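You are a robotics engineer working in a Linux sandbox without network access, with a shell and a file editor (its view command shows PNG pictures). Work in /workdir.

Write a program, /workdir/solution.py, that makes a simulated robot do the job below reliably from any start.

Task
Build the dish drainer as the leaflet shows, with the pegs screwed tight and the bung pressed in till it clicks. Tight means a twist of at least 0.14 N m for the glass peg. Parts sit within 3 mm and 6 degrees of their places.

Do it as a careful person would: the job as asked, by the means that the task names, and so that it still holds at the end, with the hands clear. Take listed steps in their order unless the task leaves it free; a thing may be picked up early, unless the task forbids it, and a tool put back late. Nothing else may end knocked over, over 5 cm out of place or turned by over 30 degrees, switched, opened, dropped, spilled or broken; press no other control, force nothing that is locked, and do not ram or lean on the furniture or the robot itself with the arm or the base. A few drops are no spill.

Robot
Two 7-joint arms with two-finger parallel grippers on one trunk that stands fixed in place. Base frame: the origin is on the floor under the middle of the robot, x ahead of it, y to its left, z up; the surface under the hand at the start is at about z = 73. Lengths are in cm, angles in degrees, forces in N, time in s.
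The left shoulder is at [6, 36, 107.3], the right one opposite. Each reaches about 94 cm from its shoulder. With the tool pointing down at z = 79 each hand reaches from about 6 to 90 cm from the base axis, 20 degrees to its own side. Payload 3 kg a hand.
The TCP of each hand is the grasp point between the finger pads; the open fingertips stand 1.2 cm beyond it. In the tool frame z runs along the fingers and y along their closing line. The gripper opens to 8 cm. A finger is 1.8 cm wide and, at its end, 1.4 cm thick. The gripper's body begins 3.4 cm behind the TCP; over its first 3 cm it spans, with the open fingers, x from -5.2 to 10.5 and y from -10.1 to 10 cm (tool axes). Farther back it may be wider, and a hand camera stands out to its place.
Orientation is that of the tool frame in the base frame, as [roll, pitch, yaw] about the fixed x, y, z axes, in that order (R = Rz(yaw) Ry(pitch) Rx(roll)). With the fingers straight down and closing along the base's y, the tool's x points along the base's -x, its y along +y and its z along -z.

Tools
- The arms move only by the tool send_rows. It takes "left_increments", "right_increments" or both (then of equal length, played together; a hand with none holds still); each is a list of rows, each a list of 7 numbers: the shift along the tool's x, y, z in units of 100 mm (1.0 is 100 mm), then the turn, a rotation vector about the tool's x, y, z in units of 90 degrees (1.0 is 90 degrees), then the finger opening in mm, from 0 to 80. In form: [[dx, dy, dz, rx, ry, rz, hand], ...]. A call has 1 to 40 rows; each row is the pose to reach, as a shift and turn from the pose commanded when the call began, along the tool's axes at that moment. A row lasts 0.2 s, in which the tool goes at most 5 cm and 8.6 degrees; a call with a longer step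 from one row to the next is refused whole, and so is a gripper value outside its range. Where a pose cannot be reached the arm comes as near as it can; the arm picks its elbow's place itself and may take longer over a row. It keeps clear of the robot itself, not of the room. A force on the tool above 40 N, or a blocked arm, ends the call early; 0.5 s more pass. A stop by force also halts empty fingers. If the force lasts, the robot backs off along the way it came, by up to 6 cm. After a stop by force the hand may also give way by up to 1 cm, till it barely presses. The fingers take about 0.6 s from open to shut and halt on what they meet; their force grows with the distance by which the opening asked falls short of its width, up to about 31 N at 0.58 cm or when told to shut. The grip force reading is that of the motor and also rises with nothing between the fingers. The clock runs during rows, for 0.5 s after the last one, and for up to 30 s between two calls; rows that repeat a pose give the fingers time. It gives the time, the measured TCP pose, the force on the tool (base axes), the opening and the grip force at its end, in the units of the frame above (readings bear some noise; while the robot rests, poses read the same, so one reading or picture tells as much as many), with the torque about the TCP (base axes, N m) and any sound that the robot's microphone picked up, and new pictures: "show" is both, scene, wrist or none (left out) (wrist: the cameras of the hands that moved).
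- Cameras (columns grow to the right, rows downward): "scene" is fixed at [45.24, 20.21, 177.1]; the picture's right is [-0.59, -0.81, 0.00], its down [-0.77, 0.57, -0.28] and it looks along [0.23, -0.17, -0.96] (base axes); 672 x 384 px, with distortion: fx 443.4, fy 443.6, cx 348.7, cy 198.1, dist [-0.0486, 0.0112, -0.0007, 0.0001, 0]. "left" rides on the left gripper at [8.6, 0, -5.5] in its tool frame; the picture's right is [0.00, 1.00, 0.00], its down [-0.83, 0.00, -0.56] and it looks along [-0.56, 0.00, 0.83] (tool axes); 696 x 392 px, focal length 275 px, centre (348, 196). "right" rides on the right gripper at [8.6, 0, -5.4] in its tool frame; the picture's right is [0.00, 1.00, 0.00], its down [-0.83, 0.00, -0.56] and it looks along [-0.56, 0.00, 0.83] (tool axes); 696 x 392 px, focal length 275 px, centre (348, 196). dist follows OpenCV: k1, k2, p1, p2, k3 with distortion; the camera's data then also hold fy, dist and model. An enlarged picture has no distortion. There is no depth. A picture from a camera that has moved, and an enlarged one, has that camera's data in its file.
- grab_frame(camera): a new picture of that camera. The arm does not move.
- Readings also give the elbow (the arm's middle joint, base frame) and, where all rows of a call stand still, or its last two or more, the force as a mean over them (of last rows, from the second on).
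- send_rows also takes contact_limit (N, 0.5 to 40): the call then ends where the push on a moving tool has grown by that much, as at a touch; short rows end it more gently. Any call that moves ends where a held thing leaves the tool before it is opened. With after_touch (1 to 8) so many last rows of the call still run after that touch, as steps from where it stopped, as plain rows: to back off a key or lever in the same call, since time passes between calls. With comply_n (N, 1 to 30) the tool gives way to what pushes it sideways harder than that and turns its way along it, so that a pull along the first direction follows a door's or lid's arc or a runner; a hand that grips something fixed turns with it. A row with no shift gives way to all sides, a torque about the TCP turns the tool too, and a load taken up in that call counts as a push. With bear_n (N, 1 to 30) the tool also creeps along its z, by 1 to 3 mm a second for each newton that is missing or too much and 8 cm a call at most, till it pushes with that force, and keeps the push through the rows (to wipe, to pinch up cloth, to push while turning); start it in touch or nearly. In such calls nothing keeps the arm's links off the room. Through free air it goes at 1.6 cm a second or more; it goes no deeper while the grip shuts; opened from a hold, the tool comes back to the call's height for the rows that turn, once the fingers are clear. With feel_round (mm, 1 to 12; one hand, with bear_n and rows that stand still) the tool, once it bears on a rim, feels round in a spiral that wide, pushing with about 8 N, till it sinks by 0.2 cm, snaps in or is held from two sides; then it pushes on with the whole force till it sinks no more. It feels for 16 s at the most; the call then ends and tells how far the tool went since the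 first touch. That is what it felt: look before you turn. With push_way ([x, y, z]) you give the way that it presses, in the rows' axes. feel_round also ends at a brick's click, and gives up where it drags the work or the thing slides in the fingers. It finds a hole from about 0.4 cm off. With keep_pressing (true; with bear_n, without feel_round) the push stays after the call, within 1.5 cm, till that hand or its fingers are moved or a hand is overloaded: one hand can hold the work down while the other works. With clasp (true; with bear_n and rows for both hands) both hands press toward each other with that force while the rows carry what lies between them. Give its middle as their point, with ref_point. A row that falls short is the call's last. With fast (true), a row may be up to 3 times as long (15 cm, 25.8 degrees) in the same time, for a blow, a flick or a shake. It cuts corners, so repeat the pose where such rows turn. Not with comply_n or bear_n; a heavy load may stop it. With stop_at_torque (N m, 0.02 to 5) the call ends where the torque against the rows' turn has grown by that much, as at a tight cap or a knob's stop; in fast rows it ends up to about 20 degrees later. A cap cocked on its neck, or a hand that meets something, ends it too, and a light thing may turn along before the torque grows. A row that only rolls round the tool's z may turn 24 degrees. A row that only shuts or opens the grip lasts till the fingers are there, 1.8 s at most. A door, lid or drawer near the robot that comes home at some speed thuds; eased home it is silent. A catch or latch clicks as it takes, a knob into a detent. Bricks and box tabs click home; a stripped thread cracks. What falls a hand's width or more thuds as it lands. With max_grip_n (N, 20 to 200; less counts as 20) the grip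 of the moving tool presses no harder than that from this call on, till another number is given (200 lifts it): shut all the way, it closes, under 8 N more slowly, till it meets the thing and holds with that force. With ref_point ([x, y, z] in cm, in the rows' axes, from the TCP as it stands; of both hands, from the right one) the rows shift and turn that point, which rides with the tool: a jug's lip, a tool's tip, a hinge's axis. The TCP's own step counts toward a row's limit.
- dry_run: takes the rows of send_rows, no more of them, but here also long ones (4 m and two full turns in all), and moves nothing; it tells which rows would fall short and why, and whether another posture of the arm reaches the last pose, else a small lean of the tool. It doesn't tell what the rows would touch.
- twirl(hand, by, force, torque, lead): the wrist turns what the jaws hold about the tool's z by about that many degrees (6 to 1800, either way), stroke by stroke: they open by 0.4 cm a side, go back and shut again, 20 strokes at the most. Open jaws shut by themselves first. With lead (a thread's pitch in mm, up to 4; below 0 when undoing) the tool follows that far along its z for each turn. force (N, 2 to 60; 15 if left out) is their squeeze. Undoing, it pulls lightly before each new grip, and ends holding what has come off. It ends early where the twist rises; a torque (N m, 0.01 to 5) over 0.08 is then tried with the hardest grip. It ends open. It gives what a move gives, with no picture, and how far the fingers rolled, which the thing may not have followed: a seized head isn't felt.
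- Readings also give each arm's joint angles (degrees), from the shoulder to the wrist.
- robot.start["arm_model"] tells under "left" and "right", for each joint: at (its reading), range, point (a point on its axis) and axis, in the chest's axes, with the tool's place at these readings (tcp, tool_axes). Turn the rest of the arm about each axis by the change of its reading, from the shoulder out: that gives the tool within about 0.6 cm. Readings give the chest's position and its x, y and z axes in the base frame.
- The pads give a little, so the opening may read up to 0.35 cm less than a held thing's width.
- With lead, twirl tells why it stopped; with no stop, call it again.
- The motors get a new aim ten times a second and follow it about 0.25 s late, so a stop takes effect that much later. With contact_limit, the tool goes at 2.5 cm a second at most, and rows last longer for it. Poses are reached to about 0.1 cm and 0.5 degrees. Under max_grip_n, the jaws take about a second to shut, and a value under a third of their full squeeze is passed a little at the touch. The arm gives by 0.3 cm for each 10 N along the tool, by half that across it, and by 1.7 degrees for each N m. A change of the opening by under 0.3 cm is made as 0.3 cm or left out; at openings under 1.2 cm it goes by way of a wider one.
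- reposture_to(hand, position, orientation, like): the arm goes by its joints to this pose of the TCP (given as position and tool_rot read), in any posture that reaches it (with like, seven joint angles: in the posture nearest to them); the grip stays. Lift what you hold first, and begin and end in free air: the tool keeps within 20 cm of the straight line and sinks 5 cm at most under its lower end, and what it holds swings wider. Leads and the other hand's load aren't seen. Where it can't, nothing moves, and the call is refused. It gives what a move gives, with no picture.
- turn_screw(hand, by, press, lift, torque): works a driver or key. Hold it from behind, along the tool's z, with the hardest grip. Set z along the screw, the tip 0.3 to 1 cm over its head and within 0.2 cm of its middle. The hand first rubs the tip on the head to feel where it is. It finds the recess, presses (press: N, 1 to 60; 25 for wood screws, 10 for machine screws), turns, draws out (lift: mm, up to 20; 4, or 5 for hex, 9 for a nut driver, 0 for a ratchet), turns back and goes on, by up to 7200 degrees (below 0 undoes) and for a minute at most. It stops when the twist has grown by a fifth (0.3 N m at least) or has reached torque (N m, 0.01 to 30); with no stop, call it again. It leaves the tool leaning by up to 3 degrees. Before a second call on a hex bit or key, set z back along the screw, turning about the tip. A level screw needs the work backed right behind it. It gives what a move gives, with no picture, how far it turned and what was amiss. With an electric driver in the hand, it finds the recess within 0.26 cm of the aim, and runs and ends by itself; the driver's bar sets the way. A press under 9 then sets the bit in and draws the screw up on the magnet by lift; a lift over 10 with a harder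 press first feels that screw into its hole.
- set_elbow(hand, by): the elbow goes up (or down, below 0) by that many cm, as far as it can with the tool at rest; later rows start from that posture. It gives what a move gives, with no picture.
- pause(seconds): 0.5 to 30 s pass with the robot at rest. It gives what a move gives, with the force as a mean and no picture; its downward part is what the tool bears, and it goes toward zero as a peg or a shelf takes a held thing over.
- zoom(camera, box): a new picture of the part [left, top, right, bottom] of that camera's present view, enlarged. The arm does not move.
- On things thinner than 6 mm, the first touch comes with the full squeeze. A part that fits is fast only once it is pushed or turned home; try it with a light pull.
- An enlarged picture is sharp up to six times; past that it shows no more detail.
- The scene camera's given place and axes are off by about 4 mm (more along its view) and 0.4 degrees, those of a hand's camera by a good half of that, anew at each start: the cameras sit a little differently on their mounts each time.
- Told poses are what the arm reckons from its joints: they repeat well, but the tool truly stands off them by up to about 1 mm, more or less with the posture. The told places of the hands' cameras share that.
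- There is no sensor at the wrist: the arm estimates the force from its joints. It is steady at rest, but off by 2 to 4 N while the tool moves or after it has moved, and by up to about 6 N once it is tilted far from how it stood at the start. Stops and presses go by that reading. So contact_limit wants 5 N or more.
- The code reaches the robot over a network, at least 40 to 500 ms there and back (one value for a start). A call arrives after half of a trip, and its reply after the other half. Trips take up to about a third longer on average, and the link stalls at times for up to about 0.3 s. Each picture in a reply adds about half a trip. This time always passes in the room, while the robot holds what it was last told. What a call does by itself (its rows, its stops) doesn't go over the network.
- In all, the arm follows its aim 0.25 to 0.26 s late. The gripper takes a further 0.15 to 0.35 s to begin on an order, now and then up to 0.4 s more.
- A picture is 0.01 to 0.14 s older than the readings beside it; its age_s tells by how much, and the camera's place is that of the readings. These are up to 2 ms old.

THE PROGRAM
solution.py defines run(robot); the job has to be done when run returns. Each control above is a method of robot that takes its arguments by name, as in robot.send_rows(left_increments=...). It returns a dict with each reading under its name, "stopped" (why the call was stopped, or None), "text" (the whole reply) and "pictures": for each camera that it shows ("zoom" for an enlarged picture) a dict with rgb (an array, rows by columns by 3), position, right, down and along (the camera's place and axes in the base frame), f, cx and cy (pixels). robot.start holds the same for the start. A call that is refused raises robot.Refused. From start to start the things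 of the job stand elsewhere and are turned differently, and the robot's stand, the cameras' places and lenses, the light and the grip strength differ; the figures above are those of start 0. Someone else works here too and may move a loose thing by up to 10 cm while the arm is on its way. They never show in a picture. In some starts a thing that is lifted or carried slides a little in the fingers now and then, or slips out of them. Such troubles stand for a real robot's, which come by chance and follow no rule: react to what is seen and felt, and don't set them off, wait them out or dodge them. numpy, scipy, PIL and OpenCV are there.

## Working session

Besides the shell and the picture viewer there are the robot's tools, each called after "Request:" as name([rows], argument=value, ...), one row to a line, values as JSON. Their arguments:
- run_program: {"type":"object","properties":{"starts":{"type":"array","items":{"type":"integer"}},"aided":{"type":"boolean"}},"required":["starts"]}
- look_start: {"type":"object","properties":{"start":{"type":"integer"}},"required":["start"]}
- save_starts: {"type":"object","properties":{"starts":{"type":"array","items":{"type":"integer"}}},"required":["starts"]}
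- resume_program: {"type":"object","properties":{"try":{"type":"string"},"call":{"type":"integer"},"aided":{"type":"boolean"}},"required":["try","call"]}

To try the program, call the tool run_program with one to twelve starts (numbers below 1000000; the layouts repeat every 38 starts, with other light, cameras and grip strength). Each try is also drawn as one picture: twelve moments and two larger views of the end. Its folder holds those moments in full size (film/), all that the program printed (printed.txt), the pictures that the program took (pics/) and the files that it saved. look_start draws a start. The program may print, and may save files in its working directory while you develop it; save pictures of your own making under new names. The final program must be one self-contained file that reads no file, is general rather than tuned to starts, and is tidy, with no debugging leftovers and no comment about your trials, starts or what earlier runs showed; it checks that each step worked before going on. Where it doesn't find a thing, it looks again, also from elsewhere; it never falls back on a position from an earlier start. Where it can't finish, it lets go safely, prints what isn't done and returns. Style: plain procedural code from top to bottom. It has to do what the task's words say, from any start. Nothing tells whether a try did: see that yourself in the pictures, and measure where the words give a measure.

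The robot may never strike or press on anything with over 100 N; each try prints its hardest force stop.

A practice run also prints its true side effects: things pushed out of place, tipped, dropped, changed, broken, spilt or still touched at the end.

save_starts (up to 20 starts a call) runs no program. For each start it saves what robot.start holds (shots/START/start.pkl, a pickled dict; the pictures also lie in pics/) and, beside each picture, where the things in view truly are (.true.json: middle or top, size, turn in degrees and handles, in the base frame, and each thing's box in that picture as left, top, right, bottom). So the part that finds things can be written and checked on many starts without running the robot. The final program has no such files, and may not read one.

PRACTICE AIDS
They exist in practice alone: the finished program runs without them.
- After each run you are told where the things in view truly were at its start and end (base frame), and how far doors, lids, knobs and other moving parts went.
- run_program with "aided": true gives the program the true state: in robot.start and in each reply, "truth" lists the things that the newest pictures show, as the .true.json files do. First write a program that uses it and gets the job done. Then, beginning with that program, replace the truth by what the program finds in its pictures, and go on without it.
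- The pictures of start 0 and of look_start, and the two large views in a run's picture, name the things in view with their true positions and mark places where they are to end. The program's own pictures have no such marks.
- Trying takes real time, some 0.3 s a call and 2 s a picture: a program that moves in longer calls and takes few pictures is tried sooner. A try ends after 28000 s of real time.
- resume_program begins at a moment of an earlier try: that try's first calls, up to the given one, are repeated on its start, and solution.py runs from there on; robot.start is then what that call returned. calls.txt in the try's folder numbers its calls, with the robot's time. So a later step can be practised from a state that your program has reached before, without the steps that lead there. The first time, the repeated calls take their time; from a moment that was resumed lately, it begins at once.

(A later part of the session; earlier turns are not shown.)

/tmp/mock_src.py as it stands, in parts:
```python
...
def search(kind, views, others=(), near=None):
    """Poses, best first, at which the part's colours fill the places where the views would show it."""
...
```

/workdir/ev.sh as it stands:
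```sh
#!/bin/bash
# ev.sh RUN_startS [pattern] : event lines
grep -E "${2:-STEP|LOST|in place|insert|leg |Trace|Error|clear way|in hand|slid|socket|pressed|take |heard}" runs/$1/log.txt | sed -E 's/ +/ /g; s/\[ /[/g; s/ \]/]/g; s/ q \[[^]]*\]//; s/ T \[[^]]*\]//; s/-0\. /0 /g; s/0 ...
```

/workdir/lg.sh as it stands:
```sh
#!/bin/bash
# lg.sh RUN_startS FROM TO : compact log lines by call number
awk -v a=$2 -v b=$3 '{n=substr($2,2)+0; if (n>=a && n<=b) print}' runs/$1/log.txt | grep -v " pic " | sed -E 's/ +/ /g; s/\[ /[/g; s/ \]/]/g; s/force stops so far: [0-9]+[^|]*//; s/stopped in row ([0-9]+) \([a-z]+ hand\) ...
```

```bash
cd /workdir && ./ev.sh 017_start2 "find|take|leg|LOST|STEP|DROP|clear" 170 | sed -n 1,110p
```

```text
#3 find base q0.99 [76.59 3.32 74.32 0 0 0.27]
#20 find rail 2.04 [77.52 -23.44 74.93] [0 0 1.] yaw -179.9
#20 find rail 2.03 [77.51 -17.6 74.93] [0 0 1.] yaw -179.9
#20 find peg 1.56 [66.02 -29.98 78.] [0 0 1.] yaw -145.0
#20 find peg 1.49 [77.67 -29.97 78.] [0 0.01 1.] yaw 82.8
#20 find peg 1.48 [83.45 -29.96 77.99] [0 0.01 1.] yaw 81.4
#20 find peg 1.51 [71.84 -29.98 78.01] [0 0 1.] yaw 79.4
#20 find hoop 0.70
#20 find bung 1.68 [92.04 -30.54 75.03] [0 0 1.] yaw -173.8
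#20 find holder 0.70
#20 find divider 0.70
#38 find hoop 1.18 [84.36 28.31 78.76] [0 0 1.] yaw -0.1
#38 find hoop 1.17 [84.35 25.11 78.77] [0 0 1.] yaw -0.1
#38 find hoop 1.13 [84.37 37.86 78.77] [0 0 1.] yaw 0.1
#38 find hoop 1.12 [84.37 31.48 78.76] [0 0 1.] yaw -0.1
#38 find hoop 1.01 [84.37 34.67 78.76] [0 0 1.] yaw 0.1
#38 find holder 1.84 [70.12 38.6 78.4] [0 0 1.] yaw -118.6
#38 find divider 1.43 [69.21 26.31 79.1] [0 0 1.] yaw 90.0
#46 find base q1.00 [72.14 3.55 73.92 0 0 0.13]
#46 leg rail right 11.4 False [77.51 -17.6 75.73 0 0 0 0.08] [56.49 3.53 74.7 0 0 0 90]
#49 take rail right q0.97 [0.03 0.05 0.02 0 -0.07 -0.01] [77.47 -17.66 73.95]
#59 leg rail left 6.3 True [56.49 3.53 74.4 0 0 0 -90] [77.63 7.06 77.02 0 0 0 -89.87]
#63 take rail left q0.99 [-0.12 0.06 0.01 0 -0.06 0.03] [56.43 3.41 72.91]
#79 STEP 0 rail True
#79 clear way peg [77.67 -29.97 78.] True
#82 take peg right q0.91 [0.01 0.06 0.04 0.41 -0.13 -1.49] [77.62 -29.99 73.74]
#92 leg rail right 4.9 True [77.52 -23.44 75.43 0 0 0 0.13] [66.58 6.86 77.03 0 0 0 90.2]
#94 take rail right q0.97 [0 0.02 0.03 0 0.01 -0.06] [77.52 -23.46 73.96]
#111 STEP 1 rail True
#111 leg peg right 6.4 True [66.03 -29.98 81.2 0.01 0.11 0 5.04] [77.96 -3.25 85.45 0 0 0 30.52]
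#113 take peg right q0.89 [0.02 -0.03 0.03 -0.1 -0.22 -2.21] [65.98 -29.97 73.73]
#118 r 6 [72.87 -14.72 87.53] y19 t0 e [6.77 15.2 3.32] [0.2 0.4 16.] F [-0.7 0.6 0.6] w 4.28 DROP 
#118 DROP peg at 9.6 [69.51 -22.29 87.48]
#120 LOST peg None
#139 find peg 1.41 [73.92 -15.07 75.68] [0.6 0.76 0.26] yaw 47.4
#146 find peg 1.53 [73.91 -15.09 75.7] [0.6 0.76 0.26] yaw -2.9
#146 leg peg right 22.1 False [75.74 -12.64 77.36 -14.61 5.99 0 49.89] [49.29 -4.26 80.58 -15.53 57.96 0 195.]
#148 take peg right q0.94 [0.01 -0.02 0.07 0.12 0.02 -0.04] [71.4 -18.31 74.6]
#158 leg peg right 7.2 True [48.49 -4.48 80.4 0 0 0 30] [77.96 -3.25 85.45 0 0 0 30.52]
#162 take peg right q0.88 [-0.19 0.05 -0.01 0.05 -0.09 0.81] [48.69 -4.48 72.89]
#174 STEP 2 peg True
#174 leg peg left 4.4 True [55.49 11.53 80.4 0 0 0 -30] [77.73 17.25 85.47 0 0 0 -14.41]
#177 take peg left q0.86 [-0.16 0.12 -0.01 0.15 0.03 2.49] [55.3 11.5 72.89]
#193 take peg left q0.86 [0.07 0.09 0.02 -0.05 0.24 2.16] [77.66 17.31 77.58]
#200 STEP 3 peg True
#200 leg peg right 4.0 True [71.83 -29.97 81.21 -0.18 -0.07 0 4.36] [66.73 -3.44 85.45 0 0 0 30.45]
#204 take peg right q0.89 [-0.01 0.05 0.03 0.32 0.04 -1.29] [71.8 -29.99 73.74]
#217 STEP 4 peg True
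#217 leg peg right 8.5 False [83.44 -29.92 81.19 -0.86 -0.23 0 6.36] [55.49 -4.47 80.4 0 0 0 30]
#219 take peg right q0.88 [0.03 0.05 0.03 0.44 -0.39 -0.07] [83.43 -30 73.72]
#229 leg peg left 4.1 True [55.49 -4.47 80.4 0 0 0 -45.] [66.59 17.19 85.47 0 0 0 -14.49]
#232 take peg left q0.89 [-0.02 0.08 -0.01 0.1 -0.06 0.98] [55.44 -4.42 72.89]
#245 STEP 5 peg True
#245 leg hoop left 5.1 True [84.34 37.86 83.04 0.02 -7.5 0 0.15] [72.11 0.31 84.67 0.05 -7.5 0 0.4]
#248 take hoop left q0.89 [0.01 0.07 -0.01 -0.15 0.07 -0.2] [84.38 37.93 74.49]
#253 l 7 [78.78 21.29 92.98] y-0 t8 e [-5.54 -16.64 7.03] [0.3 -0.3 0.1] F [0 0.5 -0.7] w 3.07 DROP heard: thud
#253 DROP hoop at 12.9 [81.6 29.57 93.04]
#255 LOST hoop None
#275 find hoop 0.70
#281 find hoop 0.70
#281 STEP 6 hoop False
#282 leg hoop left 5.1 True [84.33 34.67 83.03 0.01 -7.5 0 0.08] [72.09 3.51 84.67 0.05 -7.5 0 0.4]
#284 take hoop left q0.49 [0.04 0.35 0 -0.14 -0.03 -0.03] [84.4 35.02 74.5]
#290 find hoop 0.95 [84.42 35.02 78.79] [0 0 1.] yaw 179.9
#290 find hoop 0.70
#297 find hoop 0.70
#297 leg hoop left 5.0 True [84.38 35.02 83.06 -0.01 -7.5 0 -0.1] [72.09 3.51 84.67 0.05 -7.5 0 0.4]
#299 take hoop left q0.66 [0.03 -0.02 0 -0.03 0.02 0.1] [84.39 35.04 74.53]
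#312 STEP 7 hoop True
#312 leg hoop left 5.2 True [84.33 31.48 83.03 -0.01 -7.5 0 -0.11] [72.2 6.84 84.66 0.04 -7.5 0 0.34]
#314 take hoop left q0.85 [0.07 0.11 -0.01 0.04 0.04 0.05] [84.44 31.59 74.49]
#318 LOST hoop stopped in row 4 (left hand): the held thing left the tool; the commanded pose is now the measured one
#325 find hoop 0.93 [84.44 31.26 78.75] [0 0 1.] yaw -0.3
#325 find hoop 0.70
#331 find hoop 1.10 [84.44 31.43 78.77] [0 -0.04 1.] yaw 180.0
#331 leg hoop left 5.2 True [84.31 25.11 83.04 -0.02 -7.5 0 -0.13] [72.2 6.84 84.66 0.04 -7.5 0 0.34]
#333 take hoop left q0.88 [0.04 0.07 -0.01 0.07 0.06 0.08] [84.39 25.18 74.49]
#347 STEP 8 hoop True
#347 leg hoop left 19.8 True [78.94 31.89 80.29 -5.15 0.2 0 89.98] [77.73 9.56 81.85 7.5 0.05 0 -89.64]
#349 take hoop left q0.87 [0.05 -0.02 -0.03 -0.02 -0.1 0.09] [84.37 31.62 74.49]
#360 find hoop 1.07 [84.42 31.24 78.72] [0 0 1.] yaw 179.7
#360 find hoop 0.70
#366 find hoop 1.14 [84.42 31.41 78.81] [0 -0.05 1.] yaw -0.0
#366 leg hoop left 20.0 True [78.93 31.9 80.63 -4.92 0.21 0 89.99] [77.73 9.53 82.14 7.5 0.05 0 -89.64]
#368 take hoop left q0.87 [-0.06 0.01 -0.05 0.07 0.23 0.16] [84.35 31.62 74.51]
#379 find hoop 1.01 [84.35 31.25 78.77] [0 0 1.] yaw -0.2
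#379 find hoop 0.70
#385 find hoop 1.02 [84.36 31.24 78.78] [0 0 1.] yaw 179.9
#385 leg hoop left 19.9 True [78.87 31.82 80.56 -7.5 0.02 0 89.86] [77.73 9.53 82.14 7.5 0.05 0 -89.64]
#387 take hoop left q0.75 [0.07 -0.13 -0.05 -0.62 -0.45 0.53] [84.29 31.37 74.47]
#398 find hoop 0.99 [84.44 31.24 78.75] [0 0 1.] yaw -0.5
#398 find hoop 0.70
#404 find hoop 1.12 [84.43 31.41 78.79] [0 -0.05 1.] yaw -180.0
#404 leg hoop left 20.4 True [78.94 32.15 80.73 -4.9 0.16 0 -89.95] [66.73 10.85 82.26 -7.5 -0.05 0 -89.64]
#407 take hoop left q0.87 [0 0.11 0 0.13 -0.02 -0.19] [84.42 31.5 74.53]
#418 find hoop 0.96 [84.44 31.23 78.78] [0 0 1.] yaw 179.7
#418 find hoop 0.95 [63.1 9.7 78.58] [0 0 1.] yaw -89.7
#424 find hoop 1.16 [84.43 31.4 78.78] [0 -0.05 1.] yaw 179.9
#424 leg hoop left 4.6 True [63.1 9.7 82.85 0 0 0 -89.74] [72.23 10.05 84.64 0 0 0 0.36]
#427 take hoop left q0.64 [0 -0.14 0.01 0.11 0.04 -0.09] [62.96 9.7 74.33]
#432 leg hoop left 20.0 True [78.94 31.89 80.59 -4.9 0.13 0 89.93] [77.73 9.53 82.14 7.5 0.05 0 -89.64]
#436 take hoop left q0.87 [0.04 -0.04 -0.04 -0.11 -0.2 0.18] [84.38 31.63 74.48]
#447 find hoop 1.02 [84.42 31.24 78.74] [0 0 1.] yaw -0.2
#447 find hoop 0.70
#453 find hoop 1.09 [84.46 31.25 78.8] [0 0 1.] yaw -0.2
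#453 leg hoop left 19.9 True [78.97 31.83 80.57 -7.5 0.03 0 89.79] [77.73 9.53 82.14 7.5 0.05 0 -89.64]
#455 take hoop left q0.73 [-0.1 0.07 -0.06 0.41 0.39 0.53] [84.37 31.32 74.47]
#466 find hoop 1.01 [84.45 31.25 78.73] [0 0 1.] yaw -0.1
#466 find hoop 0.70
#472 find hoop 1.18 [84.44 31.41 78.78] [0 -0.05 1.] yaw -0.1
```

```bash
cd /workdir && for s in 0 2 3 4 5 8 9 10 13 15 17 19; do echo "== $s"; grep -E "DROP (hoop|divider)|LANDED (hoop|divider)|STEP .* (hoop|divider) False|STEP 13" runs/017_start$s/log.txt | sed -E 's/ +/ /g; s/\[ /[/g' | cut -d' ' -f2- | cut -c1-150; done; echo; grep -H "LOST" runs/01[36]_start*/log.txt | cut -c1-120; for f in runs/01[36]_start*; do grep -H -E "take [a-z]+ [a-z]+ q0\.[0-4]" $f/log.txt | sed -E 's/ +/ /g' | cut -c1-140; done
```

```text
== 0
#204 DROP hoop at 8.8 [78.67 28.91 92.82]
#212 LANDED hoop [8.01 34.27 4.83] abs [79.5, 32.9, 78.8] yaw -90.0 tilt 0 [74.4, 83.2]
#272 DROP hoop at 13.2 [76.95 18.53 92.96]
#280 LANDED hoop [-10.29 22.17 0.33] abs [61.2, 20.8, 74.3] yaw 128.0 tilt 90 [74.0, 74.6]
#311 STEP 8 hoop False
#464 DROP divider at 12.6 [65.13 19.01 97.85]
#472 LANDED divider [-7.29 27.97 1.83] abs [64.2, 26.6, 75.8] yaw -159.0 tilt 105 [74.0, 77.5]
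#521 STEP 13 divider False
== 2
#253 DROP hoop at 12.9 [81.6 29.57 93.04]
#261 LANDED hoop [4.81 27.47 1.7 ] abs [81.3, 31.0, 75.6] yaw -68.0 tilt 72 [74.0, 77.3]
#281 STEP 6 hoop False
#555 STEP 9 hoop False
#740 DROP divider at 13.4 [70.2 21.18 96.33]
#748 LANDED divider [-4.19 28.37 0.3 ] abs [72.3, 31.9, 74.2] yaw -178.0 tilt 90 [74.0, 74.4]
#768 STEP 13 divider False
== 3
#244 DROP hoop at 6.1 [74.43 39.7 93.04]
#252 LANDED hoop [8.03 30.24 6.34] abs [74.5, 38.8, 80.3] yaw -90.0 tilt 13 [76.0, 84.7]
#274 STEP 7 hoop False
#282 DROP hoop at 1.7 [74.49 42.9 89.57]
#291 LANDED hoop [8.03 34.44 4.84] abs [74.5, 43.0, 78.8] yaw -90.0 tilt 0 [74.4, 83.2]
#599 STEP 13 divider False
== 4
#261 DROP hoop at 13.5 [68.66 14.06 88.9 ]
#269 LANDED hoop [8.05 31.17 4.8 ] abs [74.5, 34.7, 78.8] yaw -90.0 tilt 0 [74.4, 83.2]
#289 STEP 9 hoop False
#290 STEP 10 hoop False
#429 DROP divider at 1.7 [59.24 26.38 90.73]
#437 LANDED divider [-7.15 22.67 5.2 ] abs [59.3, 26.2, 79.2] yaw -90.0 tilt 4 [74.0, 84.4]
#470 STEP 13 divider True
== 5
#208 DROP hoop at 13.2 [72.72 19.45 93.2 ]
#216 LANDED hoop [0.57 27.05 4.34] abs [67.1, 20.5, 78.4] yaw -37.0 tilt 4 [74.0, 82.8]
#273 DROP hoop at 10.2 [73.07 17.21 93.23]
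#281 LANDED hoop [7.97 28.05 4.74] abs [74.5, 21.5, 78.8] yaw -90.0 tilt 0 [74.4, 83.2]
#512 DROP divider at 6.3 [59.37 16.33 94.27]
#520 LANDED divider [-7.23 22.85 5.14] abs [59.3, 16.3, 79.2] yaw -90.0 tilt 4 [74.0, 84.4]
#557 STEP 13 divider True
== 8
#216 DROP hoop at 2.4 [74.61 28. 89.64]
#224 LANDED hoop [7.99 34.35 4.82] abs [74.5, 27.9, 78.8] yaw -90.0 tilt 0 [74.4, 83.2]
#284 DROP hoop at 13.7 [71.89 13.39 93.18]
#292 LANDED hoop [8.09 34.95 0.32] abs [74.6, 28.5, 74.3] yaw -126.0 tilt 90 [74.0, 74.6]
#312 STEP 8 hoop False
#507 DROP divider at 0.7 [59.43 16.36 90.69]
#515 LANDED divider [-7.21 22.75 5.22] abs [59.3, 16.3, 79.2] yaw -90.0 tilt 4 [74.0, 84.4]
#547 STEP 13 divider True
== 9
#230 DROP hoop at 5.9 [84.53 33.35 93.1 ]
#238 LANDED hoop [7.99 24.77 4.81] abs [84.5, 33.3, 78.8] yaw -90.0 tilt 0 [74.4, 83.2]
#324 DROP hoop at 6.8 [84.52 42.86 92.85]
#332 LANDED hoop [7.99 34.37 4.81] abs [84.5, 42.9, 78.8] yaw -90.0 tilt 0 [74.4, 83.2]
#491 DROP divider at 4.2 [69.21 31.23 93.31]
#499 LANDED divider [-7.21 22.77 5.21] abs [69.3, 31.3, 79.2] yaw -90.0 tilt 4 [74.0, 84.4]
#533 STEP 13 divider True
== 10
#256 DROP hoop at 3.0 [74.54 23.37 89.44]
#264 LANDED hoop [8.04 24.85 4.84] abs [74.5, 23.3, 78.8] yaw -90.0 tilt 0 [74.4, 83.2]
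#308 DROP hoop at 10.4 [72.52 17.14 96.26]
#316 LANDED hoop [8.04 21.85 4.84] abs [74.5, 20.3, 78.8] yaw -90.0 tilt 3 [74.4, 83.2]
#543 DROP divider at 2.9 [59.27 21.44 90.77]
#551 LANDED divider [-7.16 22.95 5.24] abs [59.3, 21.4, 79.2] yaw -90.0 tilt 4 [74.0, 84.4]
#586 STEP 13 divider True
== 13
#234 DROP hoop at 11.7 [72.66 26.25 92.92]
#254 STEP 6 hoop False
#262 DROP hoop at 2.2 [74.54 37.9 89.45]
#270 LANDED hoop [12.02 36.89 -0.16] abs [78.5, 40.4, 73.8] yaw 16.0 tilt 92 [72.9, 74.8]
#293 STEP 7 hoop False
#502 DROP divider at 2.1 [59.29 26.23 90.22]
#511 LANDED divider [-7.18 22.79 5.24] abs [59.3, 26.3, 79.2] yaw -90.0 tilt 4 [74.0, 84.4]
#546 STEP 13 divider True
== 15
#250 DROP hoop at 2.4 [84.43 21.62 89.68]
#258 LANDED hoop [7.98 28.05 4.81] abs [84.5, 21.6, 78.8] yaw -90.0 tilt 0 [74.4, 83.2]
#316 DROP hoop at 10.8 [82.92 12.3 96.22]
#324 LANDED hoop [11.88 25.05 1.61] abs [88.4, 18.6, 75.6] yaw -84.0 tilt 72 [74.0, 77.3]
#343 STEP 10 hoop False
#526 STEP 13 divider False
== 17
#229 DROP hoop at 4.0 [79.64 32.96 93.05]
#237 LANDED hoop [7.99 34.39 4.84] abs [79.5, 32.9, 78.8] yaw -90.0 tilt 0 [74.4, 83.2]
#281 DROP hoop at 10.7 [78.64 25.87 92.95]
#289 LANDED hoop [7.99 31.19 4.84] abs [79.5, 29.7, 78.8] yaw -90.0 tilt 0 [74.4, 83.2]
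#566 DROP divider at 9.6 [64.66 21.22 97.75]
#574 LANDED divider [-7.31 22.79 5.24] abs [64.2, 21.3, 79.2] yaw -90.0 tilt 1 [74.0, 84.4]
#609 STEP 13 divider True
== 19
#329 DROP hoop at 8.7 [79.5 19.15 89. ]
#337 LANDED hoop [5.81 18.2 2.61] abs [82.3, 21.7, 76.6] yaw 164.0 tilt 90 [73.9, 79.4]
#355 STEP 9 hoop False
#363 DROP hoop at 8.5 [79.47 22.39 89.24]
#371 LANDED hoop [5.31 18.7 2.01] abs [81.8, 22.2, 76.0] yaw -129.0 tilt 75 [73.9, 78.2]
#389 STEP 10 hoop False
#527 DROP divider at 5.1 [69.39 26.32 93.46]
#535 LANDED divider [-7.29 22.9 5.21] abs [69.2, 26.4, 79.2] yaw -90.0 tilt 3 [74.0, 84.4]
#569 STEP 13 divider True

runs/013_start4/log.txt:790.6 #232 LOST hoop stopped in row 4 (left hand): the held thing left the tool; the commanded p
runs/016_start11/log.txt:123.7 #61 LOST rail stopped in row 4 (left hand): the held thing left the tool; the commanded p
runs/016_start19/log.txt:191.8 #86 LOST peg stopped in row 4 (right hand): the held thing left the tool; the commanded p
runs/016_start7/log.txt:151.9 #79 LOST rail stopped in row 7 (right hand): the held thing left the tool; the commanded p
runs/013_start15/log.txt:1166.0 #368 take bung right q0.00 [0. 0. 0. 0. 0. 0.] [56.35 0.85 74.2 ]
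runs/016_start14/log.txt:991.2 #304 take holder right q0.22 [-0.31 0.16 -0. -0.07 -0.01 -0.95] [56.77 -1.63 73.02]
runs/016_start14/log.txt:1022.9 #321 take holder right q0.41 [ 0.1 0.09 0.07 0.12 -0.97 -0.16] [53.45 3.78 72.96]
runs/016_start14/log.txt:1103.4 #365 take holder right q0.39 [-0.03 0.04 -0. -0.14 0.18 0.08] [48.49 6.49 73.02]
```

```bash
cd /workdir && for f in runs/01[1-7]_start*; do grep -H "held thing left" $f/log.txt | grep -v LOST | sed -E 's/ +/ /g; s/\[ /[/g; s/ q \[[^]]*\]//; s/ T \[[^]]*\]//; s/runs\///; s/\/log.txt//' | cut -c1-175; done; ./lg.sh 017_start2 347 356 200; ./lg.sh 017_start13 200 212 220
```

```text
013_start4:790.6 #232 l 4 [74.35 28.23 86.08] y0 t0 e [0. -0.01 -0.02] [0. 0. -0.] F [0.2 1.6 -1. ] w 0.0 stopped in row 4 (left hand): the held thing left the tool; the comma
014_start13:343.9 #228 l 4 [66.41 7.28 88.33] y-0 t0 e [-0.01 -0.03 0.04] [-0.3 0.3 0.1] F [0.7 -0.9 -1.5] w 0.0 stopped in row 4 (left hand): the held thing left the tool; th
014_start7:285.4 #190 l 4 [66.52 7.2 87.81] y0 t0 e [-0.06 0.01 0.07] [-0.2 -0. 0.1] F [1. -0.6 -0.1] w 0.0 stopped in row 4 (left hand): the held thing left the tool; the com
016_start11:123.7 #61 l 11 [59.41 4.67 81.64] y-90 t0 e [-17.61 -2.36 0.1 ] [-0.1 -0. 0.6] F [-0.8 -0.5 0.8] w 0.0 stopped in row 4 (left hand): the held thing left the tool; 
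016_start19:191.8 #86 r 16 [74.33 -23.95 84.91] y8 t0 e [18.87 -35.42 2.45] [-0.1 0. -37.4] F [0.2 -0.4 -2.2] w 0.0 stopped in row 4 (right hand): the held thing left the tool
016_start7:151.9 #79 r 9 [54.04 8.63 81.71] y81 t0 e [-7.24 1.6 -0.05] [0.2 0.4 -8.9] F [-0.6 -0.9 0.7] w 0.0 stopped in row 7 (right hand): the held thing left the tool; the 
017_start13:398.7 #211 r 24 [60.72 18.09 86.11] y45 t0 e [-0.3 0.07 -0.46] [-0.2 0.2 0.1] F [-0.1 0.1 0. ] w 0.0 bear_n=6 stopped in row 9 (right hand): the held thing left th
017_start19:298.6 #149 r 4 [55.45 11.73 83.3 ] y44 t0 e [0. 0.03 0.02] [-0.4 0.1 0. ] F [0.2 0.6 -1.6] w 0.0 stopped in row 4 (right hand): the held thing left the tool; the c
017_start19:518.4 #236 r 4 [83.28 -29.99 84.43] y5 t0 e [-0.01 -0.01 -0.02] [0. -0.1 0. ] F [1.1 0.2 -2.3] w 0.0 stopped in row 4 (right hand): the held thing left the tool; t
017_start2:696.6 #318 l 4 [84.39 31.56 85.97] y0 t8 e [0. -0.02 -0.06] [0. 0. 0.] F [-0.9 -1.5 -1.5] w 0.0 stopped in row 4 (left hand): the held thing left the tool; the comm
017_start4:756.9 #389 l 26 [55.91 31.24 96.67] y-30 t3 e [-9.64 28.06 0.02] [-1.5 6.1 107.2] F [0. 1.6 1.6] w 0.0 heard: thud | stopped in row 12 (left hand): the held thing l
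754.4 #347 base q0.96 [0.03 0.01 0 0 0 -0.04] [-4.22 -0.18 0.01 0 0 0.34]
754.4 #347 in place hoop q0.97 [-0.01 -0.01 0.02 0.12 -0.1 0.06]
754.4 #347 STEP 8 hoop True
754.4 #347 CHECKPOINT s8 call 347
754.4 #347 leg hoop left 19.8 True [78.94 31.89 80.29 -5.15 0.2 0 89.98] [77.73 9.56 81.85 7.5 0.05 0 -89.64]
758.2 #348 l 8 [78.91 32.11 88.2] y90 t5 e [-0.04 -0.05 -0.08] [-0.1 0 0.1] F [0.1 -0.6 -0.8] w 2.04 fast=True 
758.2 #349 take hoop left q0.87 [0.05 -0.02 -0.03 -0.02 -0.1 0.09] [84.37 31.62 74.49]
760.1 #350 l 2 [78.97 32.17 84.1] y90 t5 e [0.05 0 0.84] [-0.2 -0.7 -0.1] F [-6.7 0.4 14.7] w 1.93 
761.4 #351 l 8 [79.05 32.18 84.1] y90 t5 e [0.15 0.28 3.83] [-0.2 -0.6 -0] F [-1. -0.4 2.4] w 2.02 contact=8 TOUCH 3
762.5 #352 l 1 [79.02 32.22 84.12] y90 t5 e [-0.03 0.04 0.02] [0.3 0.4 -0] F [1.2 -1. 1.2] w 2.06 
764.3 #353 l 5 [79.04 32.5 91.99] y90 t5 e [0.01 0.02 -0.12] [-0.1 0.5 0.1] F [0.6 -0.6 -1.4] w 2.04 
767.4 #354 l 10 [82.03 42.85 98.81] y-65 t0 e [0.01 0 0.01] [0 0 -0.2] F [0 0.5 -1.4] w 7.97 fast=True 
768.7 #355 l 2 [82.28 43.82 99.45] y-80 t0 e [-0.04 -0.07 -0.03] [0 -0.2 -0] F [-1.1 -0.3 -1.4] w 7.97 fast=True 
382.3 #200 take peg right q0.90 [0 0.05 -0.01 0.04 -0.11 -0.26] [61.66 -29.94 73.95]
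383.4 #201 r 2 [61.64 -30.01 84.43] y1 t0 e [-0.05 -0.07 -0.02] [0.2 -0.1 0.1] F [-1.6 0.4 -0.2] w 3.22 
385.1 #202 r 6 [61.7 -29.91 81.48] y1 t1 e [0.02 0.03 0.03] [0 0.4 0.2] F [0 1.4 1.1] w 3.22 contact=8 
386.3 #203 r 1 [61.7 -29.91 81.49] y1 t1 e [0 0 0.01] [0 0 0] F [0 1.4 1.2] w 1.77 
387.6 #204 r 4 [61.67 -29.93 84.46] y1 t1 e [-0.03 -0.02 -0.03] [0 0 -0] F [-1.6 1.3 -2.] w 1.71 
392.0 #205 r 19 [60.85 17.78 87.35] y45 t1 e [0.05 0.04 -0.18] [-0.4 -0.2 0.1] F [-0.9 -0.3 -0.6] w 1.57 
392.0 #206 in hand peg q0.18 [-0.03 0.01 -0.09 0 0.01 0]
392.0 #206 slid? q0.27 [-0.07 0.01 -0.32 -0.01 0.02 0]
392.0 #206 base q0.88 [0.14 0.14 0.02 0 0 0.03] [-0.07 0.55 0.07 0 0 -0.05]
392.0 #206 socket q0.95 [0 0 0 0 0 0.04]
393.4 #207 r 2 [60.98 17.93 86.72] y45 t0 e [0.05 0.06 0.37] [0.1 -0.3 -0] F [0.7 -0.8 4.4] w 1.57 
394.1 #208 r 1 [60.98 17.92 86.71] y45 t0 e [0.05 0.05 0.36] [0.2 -0.3 -0] F [1.5 0.4 8.3] w 1.57 
394.9 #209 r 1 [61.07 18.01 86.65] y45 t0 e [0.14 0.14 0.3] [0.3 -0.1 0.1] F [2. 2. 13.9] w 1.57 
396.4 #210 r 10 [61.12 18.17 86.57] y45 t0 e [0.05 0.16 1.42] [0.3 -0.3 -0] F [0.3 -0.4 1.3] w 1.59 contact=7 TOUCH 5
396.4 #210 insert peg short 1.02 of 0.5
398.7 #211 r 24 [60.72 18.09 86.11] y45 t0 e [-0.3 0.07 -0.46] [-0.2 0.2 0.1] F [-0.1 0.1 0] w 0.0 bear_n=6 stopped in row 9 (right hand): the held thing left the tool; the commanded pose is now the measured one
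398.7 #211 insert wiggled short 0.56
398.7 #211 insert peg short 0.56 of 0.5
398.7 #211 LOST peg stopped in row 9 (right hand): the held thing left the tool; the commanded pose is now the measured one
401.5 #212 r 10 [52.95 -39.47 102.84] y0 t0 e [-0.05 0.02 -0.12] [0.2 -0.2 0.1] F [0 -0.2 0] w 0.0 fast=True 
```

```bash
cd /workdir && ./ev.sh 016_start14 "holder|bung|STEP" 150 | tail -42; ./ev.sh 013_start15 "bung|STEP" 150 | tail -14
```

```text
#259 STEP 10 hoop
#266 find bung 2.06 [91.77 -26.99 75.12] [0 0 1.] yaw -170.6
#266 leg bung right 14.8 True [91.48 -27.04 75.94 4.9 -29.6 0 9.4] [67.91 -13.97 76.69 21.43 20.99 0 134.4]
#268 take bung right q0.92 [0.03 0.03 -0.01 -0.02 -0.04 0.83] [91.75 -27.02 74.01]
#274 in hand bung q0.62 [-0.04 0 -0.03 -0.02 0.14 0.01]
#277 insert bung short 0.75 of 0.8
#281 in place bung q0.78 [0.01 0.05 0.11 -0.24 0.15 -0]
#287 STEP 11 bung
#287 leg holder left 10.0 False [63.13 29.63 82.42 0 0 0 -90.61] [56.46 -1.47 81.42 0 0 0 -0]
#291 take holder left q0.69 [-0.04 0.1 -0.09 0.43 0.01 -0.01] [63.23 29.67 73.93]
#297 in hand holder q0.67 [-0.09 0 -0.06 0.07 -0.63 -0.02]
#301 leg holder right 5.2 True [56.46 -1.47 81.42 0 0 0 -0] [76.25 -13.7 83.01 0 0 0 -0.75]
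#304 take holder right q0.22 [-0.31 0.16 0 -0.07 -0.01 -0.95] [56.77 -1.63 73.02]
#310 find holder 1.60 [53.24 3.57 77.52] [0 0 1.] yaw -179.4
#317 find holder 1.36 [53.37 3.66 77.39] [0 -0.01 1.] yaw 0.4
#317 leg holder right 5.3 True [53.39 3.64 81.29 0.36 0.24 0 0.4] [76.25 -13.7 83.01 0 0 0 -0.75]
#321 take holder right q0.41 [0.1 0.09 0.07 0.12 -0.97 -0.16] [53.45 3.78 72.96]
#329 find holder 1.74 [53.35 3.62 77.52] [0 0 1.] yaw 0.1
#335 find holder 1.19 [53.41 3.55 77.34] [0.01 -0.02 -1.] yaw -179.5
#335 leg holder left 34.1 False [56.59 3.64 81.18 -1.13 44.4 0 0.1] [55.46 10.34 80.4 -45. 0 0 -90]
#338 take holder left q0.84 [0.12 -0.04 0.03 -0.05 -0.22 -0.25] [53.25 3.59 81.81]
#344 in hand holder q0.90 [0 0 -0.12 -0.11 1.02 -0.03]
#348 leg holder left 17.4 False [55.46 2.67 77.34 60 0 0 -90] [48.61 6.53 81.38 0 30 0 -180]
#350 take holder left q0.71 [-0.04 0.05 -0.16 -0.51 0.06 0.07] [55.51 11.19 77.23]
#357 in hand holder q0.76 [0 0 -0.05 0.05 -0.13 -0.03]
#361 leg holder right 5.3 True [48.46 6.53 81.42 0 0 0 -0] [76.25 -13.7 83.01 0 0 0 -0.75]
#365 take holder right q0.39 [-0.03 0.04 0 -0.14 0.18 0.08] [48.49 6.49 73.02]
#372 find holder 1.31 [48.51 6.67 77.52] [0 0 1.] yaw -179.5
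#378 find holder 1.02 [48.58 6.61 77.22] [0.01 0.01 -1.] yaw -179.7
#378 leg holder left 33.9 False [51.78 6.58 81.04 0.2 51.88 0 0.68] [55.46 10.31 80.43 -37.5 0 0 -90]
#380 take holder left q0.65 [0.06 0.02 0.02 0.09 0.17 0.14] [48.47 6.58 81.7]
#387 in hand holder q0.98 [-0.02 0 -0.07 0.29 0.88 -0.06]
#391 leg holder left 17.4 False [55.46 2.67 77.34 60 0 0 -90] [48.61 6.53 81.38 0 30 0 -180]
#394 take holder left q0.70 [-0.04 -0.02 -0.37 0.88 0.5 -0.08] [55.44 11.39 77.22]
#400 in hand holder q0.68 [-0.04 -0.04 0 0.01 -1.08 -0.49]
#404 leg holder right 5.3 True [48.46 6.53 81.42 0 0 0 -0] [76.25 -13.7 83.01 0 0 0 -0.75]
#408 take holder right q0.56 [-0.18 -0.16 0.09 0.09 0.84 -0.54] [48.64 6.69 73.11]
#414 in hand holder q0.59 [0.04 -0.05 0.08 0.44 0.67 0.27]
#420 insert holder short 0.03 of 1.15
#423 in place holder q0.66 [-0.03 0.02 -0.24 -0.4 -0.16 0.33]
#423 STEP 12 holder
#440 STEP 13 divider
#521 insert bung short 0.72 of 0.8
#524 insert bung short 0.50 of 0.8
#527 insert bung short 0.50 of 0.8
#530 insert bung short 0.51 of 0.8
#535 in hand bung q1.00 [0 0 0 -0.01 0.1 0.01]
#546 find bung 1.77 [52.5 10.56 74.38] [0.16 -0.99 -0.01] yaw 12.6
#546 leg bung right 21.2 True [52.71 10.09 75.36 36.47 12.66 0 96.61] [67.51 -19.67 76.41 46.81 23.77 0 -63.08]
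#550 take bung right q0.91 [0.09 0.3 0.29 -0.49 0.27 -0.01] [52.67 11.42 74.33]
#557 in hand bung q0.63 [0.02 0 0.13 0 -0.46 0.01]
#559 insert bung short 0.98 of 0.8
#567 in place bung q0.77 [0 0 0.07 -0.07 -0.14 -0]
#567 STEP 11 bung
#603 STEP 12 holder
#620 STEP 13 divider
```

```bash
cd /workdir && cat mont.py t20.py t17.py | head -70; python3 mont.py /tmp/m.png 3 0.8 runs/016_start14/d0304.jpg runs/016_start14/d0321.jpg runs/016_start14/d0365.jpg runs/016_start14/d0408.jpg runs/016_start14/d0414.jpg runs/017_start13/d0206.jpg
```

```text
import sys, numpy as np, cv2
def bright(im,g=0.6):
    im=im.astype(np.float32); m=np.percentile(im,99.5)
    return (np.clip(im/m,0,1)**g*255).astype(np.uint8)
def mont(files,out,cols=2,scale=1.0,g=0.7):
    ims=[cv2.imread(f) if isinstance(f,str) else f for f in files]
    ims=[bright(i,g) if g else i for i in ims]
    h=max(i.shape[0] for i in ims); w=max(i.shape[1] for i in ims)
    rows=(len(ims)+cols-1)//cols
    M=np.zeros((rows*h,cols*w,3),np.uint8)
    for k,i in enumerate(ims):
        M[k//cols*h:k//cols*h+i.shape[0],k%cols*w:k%cols*w+i.shape[1]]=i
        if isinstance(files[k],str): cv2.putText(M,'/'.join(files[k].split('/')[-3:]).replace('pics/','').replace('.png',''),(k%cols*w+4,k//cols*h+14),0,0.45,(0,255,255),1)
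    if scale!=1: M=cv2.resize(M,None,fx=scale,fy=scale,interpolation=cv2.INTER_AREA if scale<1 else cv2.INTER_CUBIC)
    cv2.imwrite(out,M)
if __name__=='__main__':
    mont(sys.argv[4:],sys.argv[1],int(sys.argv[2]),float(sys.argv[3]))
from t17 import *
def crop(v,pts,size=460,pad=12):
    p=project(v,pts); c=(p.min(0)+p.max(0))/2; h=np.ptp(p,axis=0).max()/2+pad
    k=size/(2*h); M=np.float32([[k,0,size/2-k*c[0]],[0,k,size/2-k*c[1]]])
    im=np.clip(v['rgb']*200/S['white'][v['hand']][1],0,255).astype(np.uint8)[:,:,::-1]
    im=cv2.warpAffine(np.ascontiguousarray(im),M,(size,size),flags=cv2.INTER_CUBIC)
    return im,(lambda P:(project(v,P)-c)*k+size/2)
def dots(im,P,col=(255,0,255)):
    for p in P: cv2.circle(im,tuple(np.round(p).astype(int)),1,col,-1)
def grid(ims,n,out='/tmp/m.png'):
    ims=list(ims)
    while len(ims)%n: ims.append(0*ims[0])
    cv2.imwrite(out,np.vstack([np.hstack(ims[i:i+n]) for i in range(0,len(ims),n)]))
if __name__=='__main__':
    ims=[]
    for s,ns,c in ((13,(180,182,184,199,201,203),None),):
        V=views('011',s)
        print([l.split()[1] for l in open(f'runs/011_start{s}/log.txt') if ' pic ' in l and 170<int(l.split()[1][1:])<245])
        for n in ns:
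            v=V(n); c=np.array([81.6,-38.3,74.1]) if n<190 else np.array([45.28,-3.87,74.1])
            im,f=crop(v,c+block((-1.2,1.2),(-1.2,1.2),(-1.1,1.1))); ims.append(im)
    grid(ims,3)
from t10 import *
def views(run,s,cp='ready'):
    """tag -> view, for a run made with the dev build"""
    r=R(); r.start=pickle.load(open(f'shots/{s}/start.pkl','rb')); wake(r)
    S.update(pickle.load(open(f'runs/{run}_start{s}/cp_{cp}.pkl','rb'))); S['logfile']='-'; S.setdefault('board',S['base'])
    f=sorted(glob.glob(f'runs/{run}_start{s}/pics/*zoom.png')); L=[l.split() for l in open(f'runs/{run}_start{s}/log.txt') if ' pic ' in l]
    D={int(l[4][1:]):(l[3],x,float(l[-1])) for l,x in zip(L,f)}
    return lambda n: make_view(D[n][0],geo.load(D[n][1]),D[n][2])
if __name__=='__main__':
    ims=[]
    for run,s,n in (('009',0,87),('010',7,355)):
        v=views(run,s)(n); im=np.clip(v['rgb']*1.2,0,255).astype(np.uint8)[170:392,270:430,::-1]; k=4
        im=cv2.resize(im,None,fx=k,fy=k,interpolation=cv2.INTER_CUBIC)
        T=v['tool']@inv(facing((0,0,7.5)))
        for r,z in ((.9,0),(.9,7.22),(.93,8.28),(.79,8.6)):
            for p in project(v,carry(T,circle(r,z,40))): cv2.circle(im,tuple(np.round((p-(270,170)+.5)*k-.5).astype(int)),1,(255,0,255),-1)
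        ims.append(im)
    cv2.imwrite('v/a.png',np.hstack(ims))
```

View /tmp/m.png

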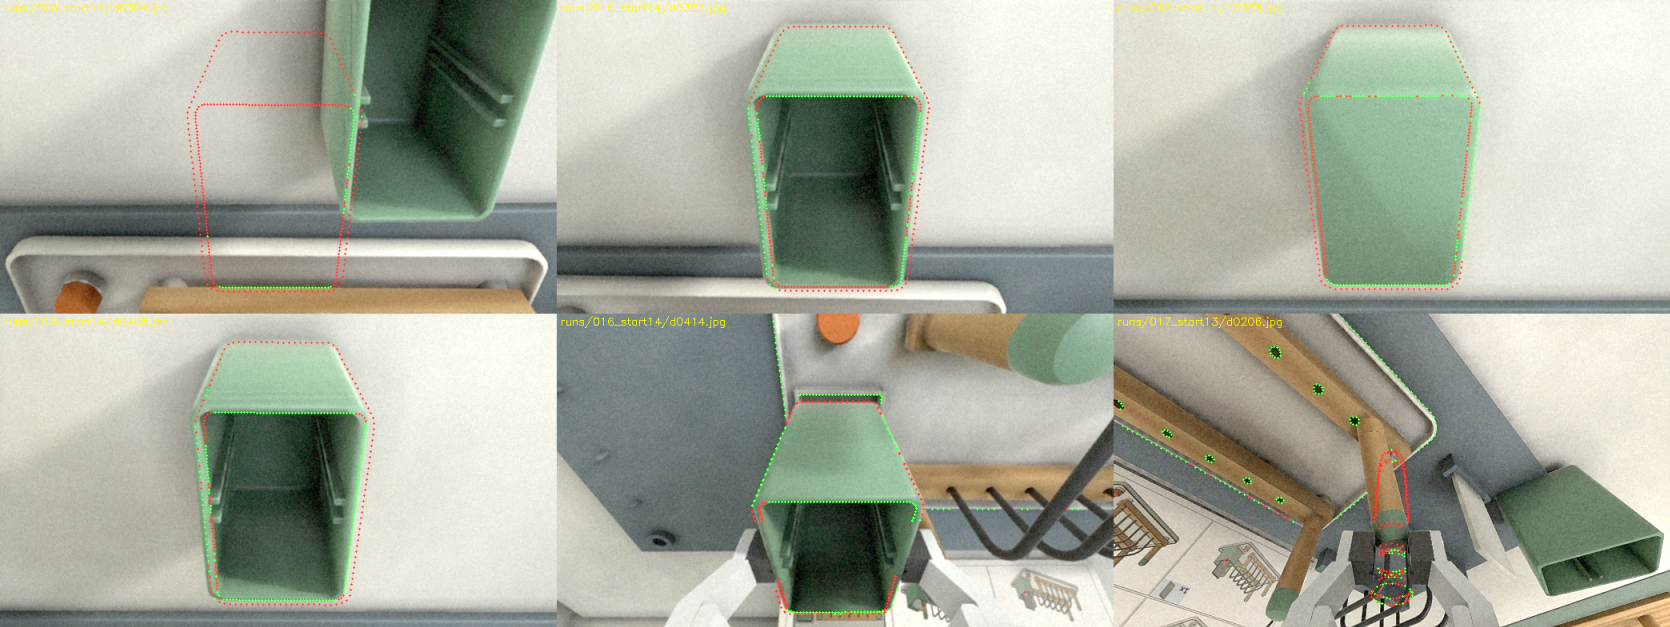

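```bash
cd /workdir && python3 - <<'E'
import glob,re,collections,numpy as np
Q=collections.defaultdict(list); T=collections.defaultdict(list); P=collections.defaultdict(list)
for f in sorted(glob.glob('runs/01[367]_start*/log.txt')):
    L=open(f).read().split('\n')
    for i,l in enumerate(L):
        m=re.search(r'#(\d+) in hand (\w+) q([\d.]+)',l)
        if m:
            q=float(m[3]); sl=[float(re.search(r'q([\d.]+)',x)[1]) for x in L[i+1:i+4] if 'slid?' in x and '#'+m[1]+' ' in x]
            Q[m[2]].append((max([q]+sl),q,f.split('/')[1],m[1]))
        m=re.search(r'#(\d+) take (\w+) \w+ q([\d.]+)',l)
        if m: T[m[2]].append((float(m[3]),f.split('/')[1],m[1]))
        m=re.search(r'#(\d+) in place (\w+) q([\d.]+)',l)
        if m: P[m[2]].append((float(m[3]),f.split('/')[1],m[1]))
for name,D in (('hand',Q),('take',T),('place',P)):
  for k,v in D.items():
    v.sort(); print(name,k,len(v),np.percentile([x[0] for x in v],[5,25,50]).round(2),[' '.join(map(str,x)).replace('_start',':') for x in v[:5]])
print([x for v in Q.values() for x in v if x[0]>x[1]+0.12])
E
```

```text
hand rail 99 [0.9  0.92 0.93] ['0.84 0.84 013:8 127', '0.86 0.86 017:5 66', '0.88 0.88 016:6 63', '0.89 0.89 016:1 65', '0.89 0.89 017:15 84']
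hand peg 174 [0.79 0.84 0.87] ['0.27 0.18 017:13 206', '0.73 0.73 016:7 182', '0.75 0.75 013:10 146', '0.75 0.75 017:2 154', '0.76 0.76 016:18 148']
hand hoop 144 [0.92 0.94 0.95] ['0.89 0.89 017:3 321', '0.9 0.9 013:8 227', '0.9 0.9 016:13 228', '0.9 0.9 017:10 345', '0.91 0.91 016:6 205']
hand bung 81 [0.65 0.86 0.96] ['0.39 0.33 017:19 405', '0.61 0.44 016:1 265', '0.62 0.62 013:8 331', '0.62 0.62 016:6 265', '0.65 0.65 013:8 336']
hand holder 47 [0.64 0.69 0.72] ['0.57 0.57 017:4 412', '0.59 0.59 016:14 414', '0.63 0.63 016:6 319', '0.65 0.62 016:1 294', '0.66 0.66 013:4 335']
hand divider 24 [0.89 0.91 0.96] ['0.88 0.79 016:14 433', '0.89 0.85 013:4 355', '0.9 0.9 013:0 291', '0.9 0.9 016:6 339', '0.9 0.9 016:7 343']
take rail 103 [0.97 0.98 0.99] ['0.77 013:8 120', '0.95 013:5 43', '0.95 017:5 43', '0.97 013:13 42', '0.97 013:15 78']
take peg 213 [0.8  0.85 0.88] ['0.71 017:4 158', '0.71 017:5 124', '0.77 017:19 264', '0.78 017:17 182', '0.79 016:11 153']
take hoop 183 [0.75 0.88 0.91] ['0.49 017:2 284', '0.64 017:2 427', '0.66 017:2 299', '0.7 017:5 319', '0.71 013:4 247']
take bung 64 [0.71 0.88 0.92] ['0.0 013:15 368', '0.48 017:8 353', '0.54 013:8 289', '0.71 013:4 284', '0.73 017:4 298']
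take holder 97 [0.41 0.69 0.77] ['0.06 017:15 450', '0.22 016:14 304', '0.25 017:3 507', '0.39 016:14 365', '0.39 017:3 484']
take divider 36 [0.63 0.81 0.85] ['0.39 017:0 500', '0.4 017:15 513', '0.71 013:15 605', '0.77 013:5 282', '0.79 017:10 572']
place rail 71 [0.9  0.94 0.96] ['0.83 013:8 138', '0.88 016:1 57', '0.89 013:13 57', '0.9 013:4 57', '0.9 016:14 61']
place peg 127 [0.65 0.72 0.76] ['0.05 016:3 103', '0.54 013:2 149', '0.6 017:13 106', '0.63 017:3 102', '0.64 017:8 208']
place hoop 487 [0.91 0.94 0.97] ['0.86 016:9 275', '0.87 013:2 484', '0.87 016:14 208', '0.87 016:19 261', '0.87 016:6 233']
place bung 34 [0.53 0.7  0.76] ['0.42 013:4 317', '0.52 016:18 273', '0.53 013:4 325', '0.53 017:15 407', '0.55 017:17 460']
place holder 28 [0.65 0.73 0.77] ['0.64 013:4 346', '0.65 016:16 282', '0.66 016:14 423', '0.67 017:4 420', '0.69 016:18 294']
place divider 24 [0.87 0.93 0.93] ['0.8 016:14 440', '0.87 016:1 322', '0.87 016:11 388', '0.87 017:10 586', '0.88 016:7 350']
[(0.83, 0.5, '013_start2', '129'), (0.95, 0.45, '017_start2', '183'), (0.96, 0.34, '017_start5', '244'), (0.96, 0.73, '016_start11', '292'), (0.96, 0.74, '016_start11', '275'), (0.61, 0.44, '016_start1', '265'), (0.8, 0.63, '016_start13', '320'), (0.8, 0.67, '017_start17', '451'), (0.81, 0.48, '017_start15', '401'), (0.81, 0.69, '016_start17', '282'), (1.0, 0.19, '017_start13', '431'), (1.0, 0.55, '016_start11', '336'), (1.0, 0.62, '016_start14', '274'), (0.99, 0.52, '017_start3', '561'), (0.91, 0.67, '013_start15', '611'), (0.97, 0.65, '017_start4', '464'), (0.98, 0.68, '017_start5', '549'), (1.0, 0.81, '017_start10', '580')]
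```

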